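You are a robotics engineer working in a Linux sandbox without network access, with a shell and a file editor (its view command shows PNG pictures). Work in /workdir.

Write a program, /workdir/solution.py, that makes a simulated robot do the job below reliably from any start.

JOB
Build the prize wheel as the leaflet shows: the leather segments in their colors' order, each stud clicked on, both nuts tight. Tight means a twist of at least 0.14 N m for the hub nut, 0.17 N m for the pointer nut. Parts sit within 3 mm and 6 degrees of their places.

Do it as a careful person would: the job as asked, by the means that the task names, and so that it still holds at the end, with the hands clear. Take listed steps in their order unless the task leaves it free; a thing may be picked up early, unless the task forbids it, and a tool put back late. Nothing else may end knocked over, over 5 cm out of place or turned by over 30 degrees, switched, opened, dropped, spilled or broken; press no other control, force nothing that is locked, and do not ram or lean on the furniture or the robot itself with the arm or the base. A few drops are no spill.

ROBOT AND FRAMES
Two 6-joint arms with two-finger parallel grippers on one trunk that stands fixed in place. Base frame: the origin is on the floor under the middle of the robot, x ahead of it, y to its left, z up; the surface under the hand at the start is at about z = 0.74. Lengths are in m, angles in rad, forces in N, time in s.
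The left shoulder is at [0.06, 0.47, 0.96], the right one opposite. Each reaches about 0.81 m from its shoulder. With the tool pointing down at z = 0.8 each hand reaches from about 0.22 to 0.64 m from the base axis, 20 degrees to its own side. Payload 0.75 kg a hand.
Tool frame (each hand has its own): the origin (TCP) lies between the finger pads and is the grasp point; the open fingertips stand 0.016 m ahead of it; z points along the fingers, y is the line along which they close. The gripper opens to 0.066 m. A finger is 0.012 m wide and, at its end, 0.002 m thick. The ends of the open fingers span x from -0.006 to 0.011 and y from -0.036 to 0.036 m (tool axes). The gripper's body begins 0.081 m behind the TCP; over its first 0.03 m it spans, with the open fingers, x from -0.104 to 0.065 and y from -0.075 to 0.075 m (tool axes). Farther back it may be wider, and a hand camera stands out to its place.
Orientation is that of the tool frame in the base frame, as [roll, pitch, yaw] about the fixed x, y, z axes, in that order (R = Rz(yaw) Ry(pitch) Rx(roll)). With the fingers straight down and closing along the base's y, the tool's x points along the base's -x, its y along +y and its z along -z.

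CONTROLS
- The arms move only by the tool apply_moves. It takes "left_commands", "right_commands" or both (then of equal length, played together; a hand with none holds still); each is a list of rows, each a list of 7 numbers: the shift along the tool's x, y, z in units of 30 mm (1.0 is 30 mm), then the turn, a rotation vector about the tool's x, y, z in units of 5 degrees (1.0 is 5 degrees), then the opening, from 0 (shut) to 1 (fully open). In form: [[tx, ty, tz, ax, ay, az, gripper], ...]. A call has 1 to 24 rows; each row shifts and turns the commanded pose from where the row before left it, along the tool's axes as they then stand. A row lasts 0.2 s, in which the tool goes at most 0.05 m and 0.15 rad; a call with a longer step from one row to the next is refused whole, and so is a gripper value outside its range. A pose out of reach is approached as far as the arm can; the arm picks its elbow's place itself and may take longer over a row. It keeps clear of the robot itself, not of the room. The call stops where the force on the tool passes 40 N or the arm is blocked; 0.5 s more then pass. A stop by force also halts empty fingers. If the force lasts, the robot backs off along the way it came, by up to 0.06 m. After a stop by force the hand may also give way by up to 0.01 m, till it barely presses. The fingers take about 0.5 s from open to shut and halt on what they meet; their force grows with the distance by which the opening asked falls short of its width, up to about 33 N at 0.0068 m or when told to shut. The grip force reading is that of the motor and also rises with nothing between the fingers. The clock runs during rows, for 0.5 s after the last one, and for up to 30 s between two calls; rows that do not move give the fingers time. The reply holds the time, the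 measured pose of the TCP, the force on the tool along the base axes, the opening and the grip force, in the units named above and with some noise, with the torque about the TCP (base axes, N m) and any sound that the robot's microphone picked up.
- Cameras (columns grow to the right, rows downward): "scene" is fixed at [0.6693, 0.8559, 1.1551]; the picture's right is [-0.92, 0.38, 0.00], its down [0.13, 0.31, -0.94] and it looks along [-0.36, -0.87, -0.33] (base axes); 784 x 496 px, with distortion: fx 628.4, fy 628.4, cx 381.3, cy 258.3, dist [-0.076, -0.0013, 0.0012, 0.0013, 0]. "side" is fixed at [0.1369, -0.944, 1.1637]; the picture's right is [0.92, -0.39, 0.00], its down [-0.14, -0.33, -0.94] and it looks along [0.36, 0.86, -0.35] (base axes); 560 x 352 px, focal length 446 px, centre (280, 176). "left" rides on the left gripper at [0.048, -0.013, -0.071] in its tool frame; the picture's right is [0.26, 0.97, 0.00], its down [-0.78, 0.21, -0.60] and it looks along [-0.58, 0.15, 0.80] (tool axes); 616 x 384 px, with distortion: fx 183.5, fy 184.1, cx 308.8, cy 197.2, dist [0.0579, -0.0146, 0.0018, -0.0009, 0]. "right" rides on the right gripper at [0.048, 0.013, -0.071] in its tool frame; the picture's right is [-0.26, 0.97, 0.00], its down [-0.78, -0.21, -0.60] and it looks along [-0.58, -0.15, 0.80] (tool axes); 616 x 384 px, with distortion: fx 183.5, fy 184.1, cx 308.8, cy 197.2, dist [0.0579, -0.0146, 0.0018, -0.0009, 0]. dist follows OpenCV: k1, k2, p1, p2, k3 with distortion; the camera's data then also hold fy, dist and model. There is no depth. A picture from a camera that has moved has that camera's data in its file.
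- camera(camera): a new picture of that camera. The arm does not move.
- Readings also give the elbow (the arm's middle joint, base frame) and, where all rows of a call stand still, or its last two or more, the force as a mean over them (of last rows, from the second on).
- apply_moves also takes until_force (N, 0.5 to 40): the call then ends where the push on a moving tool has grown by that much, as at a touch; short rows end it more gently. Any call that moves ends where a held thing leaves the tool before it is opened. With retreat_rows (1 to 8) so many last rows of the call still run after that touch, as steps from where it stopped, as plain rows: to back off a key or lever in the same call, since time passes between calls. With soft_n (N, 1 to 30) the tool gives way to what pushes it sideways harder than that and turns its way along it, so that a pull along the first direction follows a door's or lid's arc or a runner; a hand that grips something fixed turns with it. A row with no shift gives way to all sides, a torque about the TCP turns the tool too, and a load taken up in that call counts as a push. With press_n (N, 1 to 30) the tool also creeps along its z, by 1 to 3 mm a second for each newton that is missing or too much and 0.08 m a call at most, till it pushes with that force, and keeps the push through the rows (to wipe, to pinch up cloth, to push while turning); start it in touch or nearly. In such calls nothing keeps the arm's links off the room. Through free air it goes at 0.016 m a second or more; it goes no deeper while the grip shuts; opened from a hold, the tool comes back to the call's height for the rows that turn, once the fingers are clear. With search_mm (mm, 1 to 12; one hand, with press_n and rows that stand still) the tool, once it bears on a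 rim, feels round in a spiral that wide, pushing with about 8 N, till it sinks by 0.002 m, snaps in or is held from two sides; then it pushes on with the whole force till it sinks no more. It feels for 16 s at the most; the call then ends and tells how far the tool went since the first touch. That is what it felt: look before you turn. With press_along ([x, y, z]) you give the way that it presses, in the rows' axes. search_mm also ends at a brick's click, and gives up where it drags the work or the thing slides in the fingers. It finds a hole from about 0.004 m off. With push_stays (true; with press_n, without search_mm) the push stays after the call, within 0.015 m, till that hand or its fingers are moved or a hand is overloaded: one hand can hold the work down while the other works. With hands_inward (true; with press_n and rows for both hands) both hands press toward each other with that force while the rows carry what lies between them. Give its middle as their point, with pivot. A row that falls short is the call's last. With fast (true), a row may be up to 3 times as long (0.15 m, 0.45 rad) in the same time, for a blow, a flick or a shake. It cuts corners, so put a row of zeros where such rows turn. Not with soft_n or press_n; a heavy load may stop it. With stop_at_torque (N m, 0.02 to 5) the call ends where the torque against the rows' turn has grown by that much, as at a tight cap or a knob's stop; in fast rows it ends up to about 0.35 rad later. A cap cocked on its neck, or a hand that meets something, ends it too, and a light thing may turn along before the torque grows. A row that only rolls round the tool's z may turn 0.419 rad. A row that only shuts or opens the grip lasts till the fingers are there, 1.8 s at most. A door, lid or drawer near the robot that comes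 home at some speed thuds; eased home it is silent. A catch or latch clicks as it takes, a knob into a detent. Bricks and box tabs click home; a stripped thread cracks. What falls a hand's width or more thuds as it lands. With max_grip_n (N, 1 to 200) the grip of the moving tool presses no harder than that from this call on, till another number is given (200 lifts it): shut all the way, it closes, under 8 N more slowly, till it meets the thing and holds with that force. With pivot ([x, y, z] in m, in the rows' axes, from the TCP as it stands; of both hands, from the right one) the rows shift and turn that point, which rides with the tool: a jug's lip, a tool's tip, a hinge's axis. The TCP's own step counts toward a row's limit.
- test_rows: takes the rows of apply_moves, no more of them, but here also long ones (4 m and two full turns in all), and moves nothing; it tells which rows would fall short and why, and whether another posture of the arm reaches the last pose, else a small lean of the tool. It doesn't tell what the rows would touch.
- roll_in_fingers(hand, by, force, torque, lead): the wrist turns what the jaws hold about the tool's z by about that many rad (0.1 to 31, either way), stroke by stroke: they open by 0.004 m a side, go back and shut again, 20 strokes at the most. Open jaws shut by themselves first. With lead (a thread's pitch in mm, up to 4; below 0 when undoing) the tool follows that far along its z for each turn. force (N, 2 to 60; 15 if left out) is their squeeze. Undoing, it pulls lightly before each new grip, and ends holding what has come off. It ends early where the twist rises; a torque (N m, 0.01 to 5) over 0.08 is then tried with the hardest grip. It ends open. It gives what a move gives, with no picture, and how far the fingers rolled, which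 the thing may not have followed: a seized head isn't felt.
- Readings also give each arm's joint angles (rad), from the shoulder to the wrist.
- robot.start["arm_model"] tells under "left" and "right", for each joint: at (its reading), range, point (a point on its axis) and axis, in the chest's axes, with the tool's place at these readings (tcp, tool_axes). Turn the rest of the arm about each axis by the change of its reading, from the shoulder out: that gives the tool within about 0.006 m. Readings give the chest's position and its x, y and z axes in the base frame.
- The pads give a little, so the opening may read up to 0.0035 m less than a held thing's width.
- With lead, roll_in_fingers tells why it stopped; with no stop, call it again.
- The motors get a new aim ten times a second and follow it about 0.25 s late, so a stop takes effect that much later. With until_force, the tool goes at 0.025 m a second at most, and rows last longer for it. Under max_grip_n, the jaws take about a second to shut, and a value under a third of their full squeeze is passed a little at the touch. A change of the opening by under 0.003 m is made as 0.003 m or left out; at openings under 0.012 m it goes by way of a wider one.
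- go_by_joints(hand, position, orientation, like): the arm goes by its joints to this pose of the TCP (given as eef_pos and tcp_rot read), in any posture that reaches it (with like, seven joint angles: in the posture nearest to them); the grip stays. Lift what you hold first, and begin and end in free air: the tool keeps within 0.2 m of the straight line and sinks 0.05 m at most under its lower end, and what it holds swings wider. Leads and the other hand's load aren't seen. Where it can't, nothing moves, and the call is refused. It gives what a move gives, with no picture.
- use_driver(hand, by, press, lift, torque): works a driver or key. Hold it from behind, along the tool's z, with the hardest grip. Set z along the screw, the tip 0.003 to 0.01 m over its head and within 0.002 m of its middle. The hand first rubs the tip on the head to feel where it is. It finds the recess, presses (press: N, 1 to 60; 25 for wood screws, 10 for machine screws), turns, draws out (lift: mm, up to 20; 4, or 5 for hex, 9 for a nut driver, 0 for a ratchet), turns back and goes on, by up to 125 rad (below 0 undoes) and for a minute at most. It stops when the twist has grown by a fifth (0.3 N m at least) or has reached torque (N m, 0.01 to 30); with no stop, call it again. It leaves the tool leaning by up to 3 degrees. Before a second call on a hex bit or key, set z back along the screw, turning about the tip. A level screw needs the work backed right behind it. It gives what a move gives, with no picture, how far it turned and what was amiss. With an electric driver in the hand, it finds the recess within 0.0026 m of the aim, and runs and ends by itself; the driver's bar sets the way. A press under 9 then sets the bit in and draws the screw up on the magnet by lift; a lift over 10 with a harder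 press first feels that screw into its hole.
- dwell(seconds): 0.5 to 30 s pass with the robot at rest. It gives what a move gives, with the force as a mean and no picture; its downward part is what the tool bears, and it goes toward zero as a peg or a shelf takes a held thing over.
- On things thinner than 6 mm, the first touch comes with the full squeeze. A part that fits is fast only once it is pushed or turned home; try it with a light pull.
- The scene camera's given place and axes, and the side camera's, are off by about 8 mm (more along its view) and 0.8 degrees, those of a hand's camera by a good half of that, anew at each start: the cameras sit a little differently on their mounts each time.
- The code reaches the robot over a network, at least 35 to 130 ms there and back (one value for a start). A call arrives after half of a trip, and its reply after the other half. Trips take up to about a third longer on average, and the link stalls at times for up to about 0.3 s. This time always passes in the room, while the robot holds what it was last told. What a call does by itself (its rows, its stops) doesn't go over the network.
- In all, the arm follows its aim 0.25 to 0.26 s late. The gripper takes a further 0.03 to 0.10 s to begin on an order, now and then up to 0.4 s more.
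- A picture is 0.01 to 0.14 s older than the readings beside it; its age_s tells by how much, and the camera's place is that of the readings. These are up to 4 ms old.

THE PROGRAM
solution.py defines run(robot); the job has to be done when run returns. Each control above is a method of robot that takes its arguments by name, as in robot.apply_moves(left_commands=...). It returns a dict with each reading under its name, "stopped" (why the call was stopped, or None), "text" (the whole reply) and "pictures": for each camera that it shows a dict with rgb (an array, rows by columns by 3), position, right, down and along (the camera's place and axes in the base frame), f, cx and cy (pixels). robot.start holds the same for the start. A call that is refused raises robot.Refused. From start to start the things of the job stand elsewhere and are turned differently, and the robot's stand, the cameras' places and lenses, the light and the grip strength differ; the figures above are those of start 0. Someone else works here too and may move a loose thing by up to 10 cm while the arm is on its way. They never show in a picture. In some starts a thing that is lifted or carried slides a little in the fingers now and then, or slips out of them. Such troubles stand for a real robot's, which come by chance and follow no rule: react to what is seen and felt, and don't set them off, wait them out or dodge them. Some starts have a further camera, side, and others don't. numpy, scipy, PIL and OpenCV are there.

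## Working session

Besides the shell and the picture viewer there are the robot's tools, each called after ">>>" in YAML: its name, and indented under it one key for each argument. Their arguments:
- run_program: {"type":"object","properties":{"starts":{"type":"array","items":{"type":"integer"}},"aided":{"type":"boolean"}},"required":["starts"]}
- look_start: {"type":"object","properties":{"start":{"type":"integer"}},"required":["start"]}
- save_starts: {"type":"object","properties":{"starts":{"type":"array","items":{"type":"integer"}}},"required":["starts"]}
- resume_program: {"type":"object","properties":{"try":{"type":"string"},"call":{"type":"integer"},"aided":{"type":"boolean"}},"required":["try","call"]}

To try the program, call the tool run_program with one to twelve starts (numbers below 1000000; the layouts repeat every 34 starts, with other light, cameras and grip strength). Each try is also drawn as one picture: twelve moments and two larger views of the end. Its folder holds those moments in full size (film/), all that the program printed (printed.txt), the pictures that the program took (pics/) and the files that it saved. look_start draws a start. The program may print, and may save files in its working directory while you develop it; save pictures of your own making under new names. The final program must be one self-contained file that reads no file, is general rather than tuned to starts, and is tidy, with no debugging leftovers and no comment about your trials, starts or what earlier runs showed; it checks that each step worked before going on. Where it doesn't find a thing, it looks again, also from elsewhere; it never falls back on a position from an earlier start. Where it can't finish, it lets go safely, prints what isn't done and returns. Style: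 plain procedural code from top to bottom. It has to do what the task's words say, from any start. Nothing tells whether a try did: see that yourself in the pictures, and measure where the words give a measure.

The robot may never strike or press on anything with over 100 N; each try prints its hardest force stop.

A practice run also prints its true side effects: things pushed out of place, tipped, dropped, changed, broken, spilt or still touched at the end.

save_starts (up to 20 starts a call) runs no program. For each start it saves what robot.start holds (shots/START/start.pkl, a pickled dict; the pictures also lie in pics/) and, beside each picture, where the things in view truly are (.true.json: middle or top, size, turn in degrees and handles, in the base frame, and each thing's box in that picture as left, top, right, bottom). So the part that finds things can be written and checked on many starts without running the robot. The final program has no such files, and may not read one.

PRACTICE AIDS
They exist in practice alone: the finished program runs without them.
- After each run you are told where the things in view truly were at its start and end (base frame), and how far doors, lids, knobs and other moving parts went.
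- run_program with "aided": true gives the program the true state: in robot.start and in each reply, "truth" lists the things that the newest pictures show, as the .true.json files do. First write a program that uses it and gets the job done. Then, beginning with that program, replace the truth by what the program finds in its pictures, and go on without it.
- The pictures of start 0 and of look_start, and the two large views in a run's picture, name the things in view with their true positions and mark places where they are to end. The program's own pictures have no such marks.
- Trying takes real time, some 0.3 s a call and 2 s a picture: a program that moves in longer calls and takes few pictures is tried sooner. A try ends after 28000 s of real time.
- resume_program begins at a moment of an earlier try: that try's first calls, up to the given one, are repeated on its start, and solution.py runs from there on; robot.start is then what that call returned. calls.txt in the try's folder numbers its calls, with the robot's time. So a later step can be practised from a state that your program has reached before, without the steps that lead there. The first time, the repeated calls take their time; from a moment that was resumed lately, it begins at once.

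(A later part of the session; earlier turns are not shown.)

>>> run_program:
  starts: [361,375,378,381,384,387,390,393,396,399,402]

```text
start 361: the program ran to its end; ended at 2987 s after 1807 calls; force stops 0; side effects: none; picture: runs/040_start361/film.png
truly, at the start (base frame, m): wheel plinth middle [0.478, 0.04, 0.8], turned -90.0 degrees; nylon bush middle [0.402, 0.265, 0.76], turned -90.0 degrees; wheel disc middle [0.54, 0.35, 0.769], turned -90.0 degrees; red leather segment middle [0.58, -0.131, 0.759], turned 122.0 degrees; cream leather segment middle [0.528, -0.259, 0.759], turned -156.0 degrees; blue leather segment middle [0.481, -0.145, 0.759], turned 0.0 degrees; yellow leather segment middle [0.513, -0.369, 0.759], turned 110.0 degrees; black leather segment middle [0.64, -0.295, 0.759], turned 31.0 degrees; green leather segment middle [0.338, -0.155, 0.759], turned 22.0 degrees; hub cover middle [0.48, 0.198, 0.761], turned -90.0 degrees; pointer post middle [0.408, 0.198, 0.782], turned -90.0 degrees; pointer arrow middle [0.574, 0.199, 0.757], turned -46.0 degrees; dome stud middle [0.307, 0.257, 0.747], turned -90.0 degrees; dome stud middle [0.414, 0.468, 0.747], turned -25.0 degrees; dome stud middle [0.453, 0.487, 0.748], turned 82.0 degrees; dome stud middle [0.327, 0.311, 0.759], turned -128.0 degrees
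truly, at the end (base frame, m): wheel plinth middle [0.431, -0.195, 0.8], turned -84.0 degrees; nylon bush middle [0.404, -0.198, 0.78], turned 37.0 degrees; wheel disc middle [0.404, -0.198, 0.805], turned 97.0 degrees; red leather segment middle [0.465, -0.191, 0.803], turned 6.0 degrees; cream leather segment middle [0.428, -0.141, 0.803], turned 67.0 degrees; blue leather segment middle [0.366, -0.148, 0.803], turned 127.0 degrees; yellow leather segment middle [0.342, -0.206, 0.803], turned -174.0 degrees; black leather segment middle [0.379, -0.255, 0.803], turned -113.0 degrees; green leather segment middle [0.44, -0.248, 0.803], turned -53.0 degrees; hub cover middle [0.404, -0.198, 0.821], turned 161.0 degrees; pointer post middle [0.528, -0.185, 0.802], turned -174.0 degrees; pointer arrow middle [0.506, -0.187, 0.837], turned -85.0 degrees; dome stud middle [0.469, -0.19, 0.818], turned -105.0 degrees; dome stud middle [0.378, -0.259, 0.818], turned 27.0 degrees; dome stud middle [0.443, -0.251, 0.818], turned -119.0 degrees; dome stud middle [0.365, -0.145, 0.818], turned -128.0 degrees
Mishap: the green cannot be gripped as planned.
Mishap: the stud 5 does not find its pin.
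Mishap: something is in the way of the left hand.
The wheel is built.

start 375: the program ran to its end; ended at 3087 s after 1774 calls; force stops 0; side effects: none; picture: runs/040_start375/film.png
truly, at the start (base frame, m): wheel plinth middle [0.428, -0.06, 0.8], turned -90.0 degrees; nylon bush middle [0.352, 0.165, 0.76], turned -90.0 degrees; wheel disc middle [0.531, 0.304, 0.769], turned 167.0 degrees; red leather segment middle [0.524, -0.245, 0.759], turned 0.0 degrees; cream leather segment middle [0.328, -0.46, 0.759], turned 176.0 degrees; blue leather segment middle [0.407, -0.217, 0.759], turned 0.0 degrees; yellow leather segment middle [0.567, -0.46, 0.759], turned 30.0 degrees; black leather segment middle [0.567, -0.338, 0.759], turned 97.0 degrees; green leather segment middle [0.294, -0.219, 0.759], turned 143.0 degrees; hub cover middle [0.43, 0.098, 0.761], turned -90.0 degrees; pointer post middle [0.358, 0.098, 0.782], turned -90.0 degrees; pointer arrow middle [0.497, 0.102, 0.757], turned -147.0 degrees; dome stud middle [0.271, 0.333, 0.759], turned 24.0 degrees; dome stud middle [0.25, 0.273, 0.747], turned 90.0 degrees; dome stud middle [0.335, 0.368, 0.747], turned 66.0 degrees; dome stud middle [0.283, -0.078, 0.759], turned -103.0 degrees
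truly, at the end (base frame, m): wheel plinth middle [0.387, -0.146, 0.8], turned -86.0 degrees; nylon bush middle [0.36, -0.148, 0.78], turned 44.0 degrees; wheel disc middle [0.36, -0.148, 0.805], turned -25.0 degrees; red leather segment middle [0.422, -0.143, 0.803], turned 4.0 degrees; cream leather segment middle [0.386, -0.092, 0.803], turned 65.0 degrees; blue leather segment middle [0.324, -0.097, 0.803], turned 125.0 degrees; yellow leather segment middle [0.298, -0.153, 0.803], turned -175.0 degrees; black leather segment middle [0.334, -0.204, 0.803], turned -115.0 degrees; green leather segment middle [0.395, -0.199, 0.803], turned -55.0 degrees; hub cover middle [0.36, -0.148, 0.821], turned -85.0 degrees; pointer post middle [0.484, -0.14, 0.802], turned -86.0 degrees; pointer arrow middle [0.462, -0.141, 0.837], turned -87.0 degrees; dome stud middle [0.388, -0.088, 0.818], turned -19.0 degrees; dome stud middle [0.426, -0.142, 0.818], turned -12.0 degrees; dome stud middle [0.398, -0.202, 0.818], turned 174.0 degrees; dome stud middle [0.294, -0.153, 0.818], turned -7.0 degrees
Mishap: something is in the way of the right hand.
The wheel is built.

start 378: the program ran to its end; ended at 305 s after 154 calls; force stops 0; side effects: none; picture: runs/040_start378/film.png
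truly, at the start (base frame, m): wheel plinth middle [0.478, -0.06, 0.8], turned -90.0 degrees; nylon bush middle [0.402, 0.165, 0.76], turned -90.0 degrees; wheel disc middle [0.558, 0.328, 0.769], turned 13.0 degrees; red leather segment middle [0.598, -0.261, 0.759], turned 11.0 degrees; cream leather segment middle [0.326, -0.357, 0.759], turned 179.0 degrees; blue leather segment middle [0.481, -0.245, 0.759], turned 0.0 degrees; yellow leather segment middle [0.592, -0.442, 0.759], turned -30.0 degrees; black leather segment middle [0.454, -0.416, 0.759], turned 3.0 degrees; green leather segment middle [0.388, -0.245, 0.759], turned 0.0 degrees; hub cover middle [0.45, 0.088, 0.761], turned 1.0 degrees; pointer post middle [0.396, 0.102, 0.782], turned 114.0 degrees; pointer arrow middle [0.532, 0.11, 0.757], turned -150.0 degrees; dome stud middle [0.342, 0.353, 0.759], turned 17.0 degrees; dome stud middle [0.316, 0.04, 0.759], turned 114.0 degrees; dome stud middle [0.345, 0.206, 0.759], turned -70.0 degrees; dome stud middle [0.275, 0.108, 0.747], turned -84.0 degrees
truly, at the end (base frame, m): wheel plinth middle [0.477, -0.06, 0.8], turned -90.0 degrees; nylon bush middle [0.45, -0.06, 0.78], turned 55.0 degrees; wheel disc middle [0.45, -0.06, 0.805], turned -28.0 degrees; red leather segment middle [0.598, -0.261, 0.759], turned 11.0 degrees; cream leather segment middle [0.326, -0.357, 0.759], turned 179.0 degrees; blue leather segment middle [0.483, -0.113, 0.803], turned -58.0 degrees; yellow leather segment middle [0.592, -0.442, 0.759], turned -30.0 degrees; black leather segment middle [0.454, -0.416, 0.759], turned 3.0 degrees; green leather segment middle [0.388, -0.245, 0.759], turned 0.0 degrees; hub cover middle [0.45, 0.088, 0.761],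 turned 1.0 degrees; pointer post middle [0.396, 0.102, 0.782], turned 114.0 degrees; pointer arrow middle [0.532, 0.11, 0.757], turned -150.0 degrees; dome stud middle [0.316, 0.04, 0.759], turned 114.0 degrees; dome stud middle [0.345, 0.206, 0.759], turned -70.0 degrees; dome stud middle [0.275, 0.108, 0.747], turned -84.0 degrees; dome stud middle [0.35, 0.141, 0.759], turned -90.0 degrees
Mishap: the cream is out of reach.
Mishap: the cream is out of reach.
Mishap: the cream is out of reach.
Mishap: the cream is out of reach.
Mishap: the cream is out of reach.
Mishap: the cream is out of reach.
Mishap: the cream is out of reach.
Stopped: the cream is out of reach. Not done: cream not mounted, red not mounted, green not mounted, black not mounted, yellow not mounted, cover not mounted, arrow not mounted, post not mounted, hub nut not mounted, pointer nut not mounted, stud 1 not mounted, stud 2 not mounted, stud 3 not mounted, stud 4 not mounted, stud 5 not mounted, stud 6 not mounted, red turned to the pointer.

start 381: the program ran to its end; ended at 2715 s after 1556 calls; force stops 0; side effects: none; picture: runs/040_start381/film.png
truly, at the start (base frame, m): wheel plinth middle [0.428, -0.06, 0.8], turned -90.0 degrees; nylon bush middle [0.423, 0.162, 0.76], turned 165.0 degrees; wheel disc middle [0.492, 0.299, 0.769], turned 1.0 degrees; red leather segment middle [0.524, -0.245, 0.759], turned 0.0 degrees; cream leather segment middle [0.34, -0.435, 0.759], turned 76.0 degrees; blue leather segment middle [0.431, -0.245, 0.759], turned 0.0 degrees; yellow leather segment middle [0.583, -0.405, 0.759], turned 149.0 degrees; black leather segment middle [0.39, -0.345, 0.759], turned 91.0 degrees; green leather segment middle [0.339,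 -0.254, 0.759], turned -83.0 degrees; hub cover middle [0.43, 0.098, 0.761], turned -90.0 degrees; pointer post middle [0.358, 0.098, 0.782], turned -90.0 degrees; pointer arrow middle [0.545, 0.129, 0.757], turned 145.0 degrees; dome stud middle [0.314, 0.402, 0.747], turned 8.0 degrees; dome stud middle [0.266, 0.118, 0.759], turned 97.0 degrees; dome stud middle [0.3, 0.206, 0.759], turned 19.0 degrees; dome stud middle [0.269, 0.268, 0.759], turned 160.0 degrees
truly, at the end (base frame, m): wheel plinth middle [0.356, -0.156, 0.8], turned -91.0 degrees; nylon bush middle [0.329, -0.156, 0.78], turned -119.0 degrees; wheel disc middle [0.329, -0.156, 0.805], turned 90.0 degrees; red leather segment middle [0.391, -0.156, 0.803], turned -1.0 degrees; cream leather segment middle [0.361, -0.102, 0.803], turned 60.0 degrees; blue leather segment middle [0.299, -0.102, 0.803], turned 120.0 degrees; yellow leather segment middle [0.267, -0.156, 0.803], turned -180.0 degrees; black leather segment middle [0.298, -0.209, 0.803], turned -120.0 degrees; green leather segment middle [0.36, -0.21, 0.803], turned -61.0 degrees; hub cover middle [0.329, -0.156, 0.821], turned -120.0 degrees; pointer post middle [0.454, -0.159, 0.802], turned 179.0 degrees; pointer arrow middle [0.431, -0.158, 0.837], turned -92.0 degrees; dome stud middle [0.395, -0.156, 0.818], turned -114.0 degrees; dome stud middle [0.362, -0.213, 0.818], turned 107.0 degrees; dome stud middle [0.296, -0.099, 0.818], turned 79.0 degrees; dome stud middle [0.362, -0.099, 0.818], turned 82.0 degrees
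Mishap: the left arm was stopped in row 4 (left hand): the held thing left the tool.
Mishap: the wheel is not where it was.
The wheel is built.

start 384: the program ran to its end; ended at 2258 s after 1298 calls; force stops 0; side effects: none; picture: runs/040_start384/film.png
truly, at the start (base frame, m): wheel plinth middle [0.478, -0.06, 0.8], turned -90.0 degrees; nylon bush middle [0.551, 0.189, 0.76], turned 26.0 degrees; wheel disc middle [0.544, 0.349, 0.769], turned 92.0 degrees; red leather segment middle [0.574, -0.245, 0.759], turned 0.0 degrees; cream leather segment middle [0.366, -0.351, 0.759], turned 105.0 degrees; blue leather segment middle [0.481, -0.245, 0.759], turned 0.0 degrees; yellow leather segment middle [0.567, -0.423, 0.759], turned -6.0 degrees; black leather segment middle [0.481, -0.37, 0.759], turned 0.0 degrees; green leather segment middle [0.368, -0.228, 0.759], turned -67.0 degrees; hub cover middle [0.485, 0.09, 0.761], turned 46.0 degrees; pointer post middle [0.408, 0.098, 0.782], turned -90.0 degrees; pointer arrow middle [0.584, 0.11, 0.757], turned 40.0 degrees; dome stud middle [0.273, 0.288, 0.747], turned 93.0 degrees; dome stud middle [0.33, -0.036, 0.759], turned 28.0 degrees; dome stud middle [0.307, 0.191, 0.747], turned -104.0 degrees; dome stud middle [0.32, 0.248, 0.759], turned 130.0 degrees
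truly, at the end (base frame, m): wheel plinth middle [0.431, -0.216, 0.8], turned -84.0 degrees; nylon bush middle [0.403, -0.219, 0.78], turned 153.0 degrees; wheel disc middle [0.403, -0.218, 0.805], turned -86.0 degrees; red leather segment middle [0.465, -0.214, 0.803], turned 4.0 degrees; cream leather segment middle [0.431, -0.163, 0.803], turned 64.0 degrees; blue leather segment middle [0.368, -0.167, 0.803], turned 124.0 degrees; yellow leather segment middle [0.341, -0.223, 0.803], turned -175.0 degrees; black leather segment middle [0.376, -0.275, 0.803], turned -116.0 degrees; green leather segment middle [0.438, -0.27, 0.803], turned -55.0 degrees; hub cover middle [0.403, -0.218, 0.821], turned 150.0 degrees; pointer post middle [0.528, -0.206, 0.802], turned -84.0 degrees; pointer arrow middle [0.505, -0.208, 0.837], turned -85.0 degrees; dome stud middle [0.469, -0.214, 0.818], turned 172.0 degrees; dome stud middle [0.338, -0.223, 0.818], turned 98.0 degrees; dome stud middle [0.374, -0.278, 0.818], turned -21.0 degrees; dome stud middle [0.44, -0.273, 0.818], turned -158.0 degrees
The wheel is built.

start 387: the program ran to its end; ended at 2407 s after 1322 calls; force stops 0; side effects: none; picture: runs/040_start387/film.png
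truly, at the start (base frame, m): wheel plinth middle [0.478, -0.11, 0.8], turned -90.0 degrees; nylon bush middle [0.402, 0.115, 0.76], turned -90.0 degrees; wheel disc middle [0.591, 0.243, 0.769], turned -1.0 degrees; red leather segment middle [0.574, -0.295, 0.759], turned 0.0 degrees; cream leather segment middle [0.357, -0.388, 0.759], turned 1.0 degrees; blue leather segment middle [0.481, -0.295, 0.759], turned 0.0 degrees; yellow leather segment middle [0.574, -0.467, 0.759], turned -79.0 degrees; black leather segment middle [0.473, -0.478, 0.759], turned 168.0 degrees; green leather segment middle [0.345, -0.29, 0.759], turned -89.0 degrees; hub cover middle [0.48, 0.048, 0.761], turned -90.0 degrees; pointer post middle [0.408, 0.048, 0.782], turned -90.0 degrees; pointer arrow middle [0.545, 0.072, 0.757], turned -159.0 degrees; dome stud middle [0.338, 0.233, 0.759], turned -102.0 degrees; dome stud middle [0.351, 0.192, 0.759], turned -87.0 degrees; dome stud middle [0.321, -0.096, 0.759], turned 71.0 degrees; dome stud middle [0.316, 0.044, 0.759], turned 149.0 degrees
truly, at the end (base frame, m): wheel plinth middle [0.436, -0.212, 0.8], turned -88.0 degrees; nylon bush middle [0.409, -0.212, 0.78], turned -126.0 degrees; wheel disc middle [0.409, -0.212, 0.805], turned -148.0 degrees; red leather segment middle [0.47, -0.21, 0.803], turned 3.0 degrees; cream leather segment middle [0.438, -0.157, 0.803], turned 62.0 degrees; blue leather segment middle [0.376, -0.159, 0.803], turned 123.0 degrees; yellow leather segment middle [0.347, -0.214, 0.803], turned -178.0 degrees; black leather segment middle [0.379, -0.267, 0.803], turned -118.0 degrees; green leather segment middle [0.442, -0.265, 0.803], turned -57.0 degrees; hub cover middle [0.409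, -0.212, 0.821], turned -99.0 degrees; pointer post middle [0.534, -0.209, 0.802], turned -178.0 degrees; pointer arrow middle [0.511, -0.209, 0.837], turned -89.0 degrees; dome stud middle [0.475, -0.209, 0.818], turned 132.0 degrees; dome stud middle [0.343, -0.215, 0.818], turned 59.0 degrees; dome stud middle [0.444, -0.268, 0.818], turned 69.0 degrees; dome stud middle [0.439, -0.154, 0.818], turned 30.0 degrees
The wheel is built.

start 390: the program ran to its end; ended at 2263 s after 1250 calls; force stops 0; side effects: none; picture: runs/040_start390/film.png
truly, at the start (base frame, m): wheel plinth middle [0.428, -0.06, 0.8], turned -90.0 degrees; nylon bush middle [0.352, 0.165, 0.76], turned -90.0 degrees; wheel disc middle [0.541, 0.294, 0.769], turned 48.0 degrees; red leather segment middle [0.524, -0.245, 0.759], turned 0.0 degrees; cream leather segment middle [0.325, -0.362, 0.759], turned -157.0 degrees; blue leather segment middle [0.431, -0.245, 0.759], turned 0.0 degrees; yellow leather segment middle [0.587, -0.43, 0.759], turned 7.0 degrees; black leather segment middle [0.47, -0.392, 0.759], turned -107.0 degrees; green leather segment middle [0.338, -0.214, 0.759], turned 86.0 degrees; hub cover middle [0.43, 0.098, 0.761], turned -90.0 degrees; pointer post middle [0.335, 0.108, 0.782], turned -100.0 degrees; pointer arrow middle [0.528, 0.096, 0.757], turned 108.0 degrees; dome stud middle [0.332, 0.335, 0.759], turned -79.0 degrees; dome stud middle [0.279, 0.337, 0.759], turned 103.0 degrees; dome stud middle [0.267, 0.287, 0.759], turned 84.0 degrees; dome stud middle [0.268, -0.077, 0.759], turned -122.0 degrees
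truly, at the end (base frame, m): wheel plinth middle [0.385, -0.146, 0.8], turned -87.0 degrees; nylon bush middle [0.358, -0.147, 0.78], turned 82.0 degrees; wheel disc middle [0.358, -0.147, 0.805], turned -147.0 degrees; red leather segment middle [0.42, -0.144, 0.803], turned 3.0 degrees; cream leather segment middle [0.386, -0.091, 0.803], turned 64.0 degrees; blue leather segment middle [0.325, -0.096, 0.803], turned 123.0 degrees; yellow leather segment middle [0.296, -0.151, 0.803], turned -177.0 degrees; black leather segment middle [0.331, -0.203, 0.803], turned -117.0 degrees; green leather segment middle [0.392, -0.199, 0.803], turned -57.0 degrees; hub cover middle [0.358, -0.147, 0.821], turned 154.0 degrees; pointer post middle [0.483, -0.142, 0.802], turned -177.0 degrees; pointer arrow middle [0.46, -0.142, 0.837], turned -88.0 degrees; dome stud middle [0.328, -0.206, 0.818], turned 56.0 degrees; dome stud middle [0.394, -0.203, 0.818], turned -81.0 degrees; dome stud middle [0.322, -0.092, 0.818], turned -11.0 degrees; dome stud middle [0.292, -0.151, 0.818], turned 103.0 degrees
The wheel is built, but these were not seen: post

start 393: the program ran to its end; ended at 3009 s after 1594 calls; force stops 0; side effects: pw stud3 is still touched; picture: runs/040_start393/film.png
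truly, at the start (base frame, m): wheel plinth middle [0.478, -0.06, 0.8], turned -90.0 degrees; nylon bush middle [0.402, 0.165, 0.76], turned -90.0 degrees; wheel disc middle [0.6, 0.288, 0.769], turned 99.0 degrees; red leather segment middle [0.581, -0.214, 0.759], turned -117.0 degrees; cream leather segment middle [0.346, -0.361, 0.759], turned 28.0 degrees; blue leather segment middle [0.481, -0.245, 0.759], turned 0.0 degrees; yellow leather segment middle [0.586, -0.436, 0.759], turned 123.0 degrees; black leather segment middle [0.485, -0.348, 0.759], turned -2.0 degrees; green leather segment middle [0.381, -0.254, 0.759], turned 88.0 degrees; hub cover middle [0.493, 0.09, 0.761], turned -59.0 degrees; pointer post middle [0.408, 0.098, 0.782], turned -90.0 degrees; pointer arrow middle [0.577, 0.098, 0.757], turned -90.0 degrees; dome stud middle [0.331, 0.368, 0.747], turned -175.0 degrees; dome stud middle [0.336, 0.317, 0.759], turned 148.0 degrees; dome stud middle [0.32, 0.141, 0.759], turned 152.0 degrees; dome stud middle [0.307, 0.091, 0.747], turned 153.0 degrees
truly, at the end (base frame, m): wheel plinth middle [0.433, -0.203, 0.8], turned -86.0 degrees; nylon bush middle [0.406, -0.204, 0.78], turned 117.0 degrees; wheel disc middle [0.406, -0.205, 0.805], turned 89.0 degrees; red leather segment middle [0.343, -0.203, 0.803], turned 178.0 degrees; cream leather segment middle [0.373, -0.258, 0.803], turned -121.0 degrees; blue leather segment middle [0.436, -0.259, 0.803], turned -61.0 degrees; yellow leather segment middle [0.468, -0.206, 0.803], turned -2.0 degrees; black leather segment middle [0.437, -0.152, 0.803], turned 59.0 degrees; green leather segment middle [0.375, -0.15, 0.803], turned 119.0 degrees; hub cover middle [0.493,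 0.09, 0.761], turned -59.0 degrees; pointer post middle [0.408, 0.098, 0.782], turned -90.0 degrees; pointer arrow middle [0.577, 0.098, 0.757], turned -90.0 degrees; dome stud middle [0.374, -0.147, 0.819], turned -171.0 degrees; dome stud middle [0.371, -0.261, 0.819], turned -100.0 degrees; dome stud middle [0.339, -0.203, 0.819], turned -85.0 degrees; dome stud middle [0.046, -0.081, 0.147], turned -48.0 degrees
Mishap: the red cannot be gripped as planned.
Mishap: the fingers are held up beside the stud 6.
Mishap: the stud 6 does not find its pin.
Mishap: the stud 3 is not on its seat.
Mishap: the stud 3 is not where it was.
Mishap: the stud 3 is not where it was.
Mishap: the stud 3 is not where it was.
Mishap: the stud 3 is not where it was.
Mishap: the stud 3 is not where it was.
Mishap: the stud 3 is not where it was.
Stopped: the stud 3 is not where it was. Not done: cover not mounted, arrow not mounted, post not mounted, hub nut not mounted, pointer nut not mounted, stud 3 not mounted, stud 4 not fast, stud 5 not fast, stud 6 not fast, red turned to the pointer.

start 396: the program ran to its end; ended at 2536 s after 1486 calls; force stops 0; side effects: none; picture: runs/040_start396/film.png
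truly, at the start (base frame, m): wheel plinth middle [0.478, 0.04, 0.8], turned -90.0 degrees; nylon bush middle [0.402, 0.265, 0.76], turned -90.0 degrees; wheel disc middle [0.54, 0.35, 0.769], turned -90.0 degrees; red leather segment middle [0.574, -0.145, 0.759], turned 0.0 degrees; cream leather segment middle [0.37, -0.296, 0.759], turned 85.0 degrees; blue leather segment middle [0.459, -0.156, 0.759], turned 131.0 degrees; yellow leather segment middle [0.642, -0.288, 0.759], turned -66.0 degrees; black leather segment middle [0.481, -0.27, 0.759], turned 0.0 degrees; green leather segment middle [0.343, -0.15, 0.759], turned -120.0 degrees; hub cover middle [0.504, 0.19, 0.761], turned -138.0 degrees; pointer post middle [0.386, 0.205, 0.782], turned 80.0 degrees; pointer arrow middle [0.598, 0.211, 0.757], turned -53.0 degrees; dome stud middle [0.348, 0.367, 0.759], turned 171.0 degrees; dome stud middle [0.306, 0.256, 0.747], turned -97.0 degrees; dome stud middle [0.34, 0.3, 0.759], turned -139.0 degrees; dome stud middle [0.306, 0.345, 0.747], turned 53.0 degrees
truly, at the end (base frame, m): wheel plinth middle [0.43, -0.213, 0.8], turned -79.0 degrees; nylon bush middle [0.403, -0.218, 0.78], turned 142.0 degrees; wheel disc middle [0.402, -0.219, 0.805], turned 163.0 degrees; red leather segment middle [0.462, -0.204, 0.803], turned 13.0 degrees; cream leather segment middle [0.42, -0.16, 0.803], turned 74.0 degrees; blue leather segment middle [0.36, -0.173, 0.803], turned 134.0 degrees; yellow leather segment middle [0.342, -0.232, 0.803], turned -167.0 degrees; black leather segment middle [0.385, -0.278, 0.803], turned -108.0 degrees; green leather segment middle [0.444, -0.264, 0.803], turned -46.0 degrees; hub cover middle [0.403, -0.219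, 0.821], turned 172.0 degrees; pointer post middle [0.526, -0.194, 0.802], turned 11.0 degrees; pointer arrow middle [0.503, -0.198, 0.837], turned -79.0 degrees; dome stud middle [0.422, -0.155, 0.818], turned 64.0 degrees; dome stud middle [0.383, -0.282, 0.818], turned -154.0 degrees; dome stud middle [0.357, -0.17, 0.818], turned 121.0 degrees; dome stud middle [0.338, -0.234, 0.818], turned -6.0 degrees
Mishap: the left arm was stopped in row 2 (left hand): the held thing left the tool.
Mishap: the black cannot be gripped as planned.
Mishap: the fingers are held up beside the yellow.
Mishap: the left arm was stopped in row 1 (left hand): the held thing left the tool.
The wheel is built.

start 399: the program ran to its end; ended at 2600 s after 1536 calls; force stops 0; side effects: none; picture: runs/040_start399/film.png
truly, at the start (base frame, m): wheel plinth middle [0.478, 0.04, 0.8], turned -90.0 degrees; nylon bush middle [0.401, 0.245, 0.76], turned 50.0 degrees; wheel disc middle [0.548, 0.454, 0.769], turned 0.0 degrees; red leather segment middle [0.562, -0.169, 0.759], turned 20.0 degrees; cream leather segment middle [0.356, -0.26, 0.759], turned -48.0 degrees; blue leather segment middle [0.481, -0.145, 0.759], turned 0.0 degrees; yellow leather segment middle [0.675, -0.229, 0.747], turned 62.0 degrees; black leather segment middle [0.515, -0.325, 0.759], turned 58.0 degrees; green leather segment middle [0.362, -0.166, 0.759], turned -94.0 degrees; hub cover middle [0.48, 0.198, 0.761], turned -90.0 degrees; pointer post middle [0.39, -0.083, 0.782], turned -72.0 degrees; pointer arrow middle [0.577, 0.198, 0.757], turned -90.0 degrees; dome stud middle [0.347, 0.28, 0.759], turned -143.0 degrees; dome stud middle [0.317, 0.32, 0.759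], turned -95.0 degrees; dome stud middle [0.389, 0.438, 0.759], turned 59.0 degrees; dome stud middle [0.325, 0.455, 0.759], turned 136.0 degrees
truly, at the end (base frame, m): wheel plinth middle [0.427, -0.217, 0.8], turned -78.0 degrees; nylon bush middle [0.4, -0.223, 0.78], turned -167.0 degrees; wheel disc middle [0.4, -0.223, 0.805], turned -137.0 degrees; red leather segment middle [0.461, -0.209, 0.803], turned 14.0 degrees; cream leather segment middle [0.418, -0.164, 0.803], turned 74.0 degrees; blue leather segment middle [0.358, -0.178, 0.803], turned 134.0 degrees; yellow leather segment middle [0.34, -0.237, 0.803], turned -167.0 degrees; black leather segment middle [0.383, -0.282, 0.803], turned -106.0 degrees; green leather segment middle [0.443, -0.267, 0.803], turned -47.0 degrees; hub cover middle [0.4, -0.223, 0.821], turned 106.0 degrees; pointer post middle [0.523, -0.196, 0.802], turned 12.0 degrees; pointer arrow middle [0.5, -0.201, 0.837], turned -78.0 degrees; dome stud middle [0.381, -0.286, 0.818], turned -136.0 degrees; dome stud middle [0.446, -0.271, 0.818], turned 112.0 degrees; dome stud middle [0.355, -0.175, 0.818], turned 33.0 degrees; dome stud middle [0.465, -0.208, 0.818], turned 99.0 degrees
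Mishap: the post cannot be gripped as planned.
The wheel is built.

start 402: the program ran to its end; ended at 2602 s after 1512 calls; force stops 0; side effects: none; picture: runs/040_start402/film.png
truly, at the start (base frame, m): wheel plinth middle [0.428, -0.01, 0.8], turned -90.0 degrees; nylon bush middle [0.369, 0.218, 0.76], turned -6.0 degrees; wheel disc middle [0.52, 0.335, 0.769], turned 102.0 degrees; red leather segment middle [0.518, -0.169, 0.759], turned -2.0 degrees; cream leather segment middle [0.306, -0.376, 0.759], turned 123.0 degrees; blue leather segment middle [0.413, -0.195, 0.759], turned 8.0 degrees; yellow leather segment middle [0.496, -0.314, 0.759], turned -146.0 degrees; black leather segment middle [0.629, -0.297, 0.747], turned -27.0 degrees; green leather segment middle [0.338, -0.195, 0.759], turned 0.0 degrees; hub cover middle [0.43, 0.148, 0.761], turned -90.0 degrees; pointer post middle [0.351, 0.172, 0.782], turned -5.0 degrees; pointer arrow middle [0.547, 0.152, 0.757], turned -48.0 degrees; dome stud middle [0.284, 0.319, 0.759], turned -26.0 degrees; dome stud middle [0.269, 0.248, 0.759], turned 150.0 degrees; dome stud middle [0.3, 0.283, 0.759], turned -90.0 degrees; dome stud middle [0.274, -0.021, 0.759], turned 155.0 degrees
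truly, at the end (base frame, m): wheel plinth middle [0.391, -0.146, 0.8], turned -89.0 degrees; nylon bush middle [0.364, -0.147, 0.78], turned -152.0 degrees; wheel disc middle [0.364, -0.147, 0.805], turned -90.0 degrees; red leather segment middle [0.425, -0.147, 0.803], turned 0.0 degrees; cream leather segment middle [0.395, -0.093, 0.803], turned 60.0 degrees; blue leather segment middle [0.332, -0.094, 0.803], turned 120.0 degrees; yellow leather segment middle [0.301, -0.148, 0.803], turned -179.0 degrees; black leather segment middle [0.332, -0.201, 0.803], turned -119.0 degrees; green leather segment middle [0.394, -0.201, 0.803], turned -59.0 degrees; hub cover middle [0.363, -0.147, 0.821], turned -112.0 degrees; pointer post middle [0.489, -0.144, 0.802], turned -89.0 degrees; pointer arrow middle [0.466, -0.145, 0.837], turned -89.0 degrees; dome stud middle [0.43, -0.147, 0.818], turned -116.0 degrees; dome stud middle [0.298, -0.147, 0.818], turned -135.0 degrees; dome stud middle [0.331, -0.205, 0.818], turned 64.0 degrees; dome stud middle [0.33, -0.09, 0.818], turned 91.0 degrees
The wheel is built.
```

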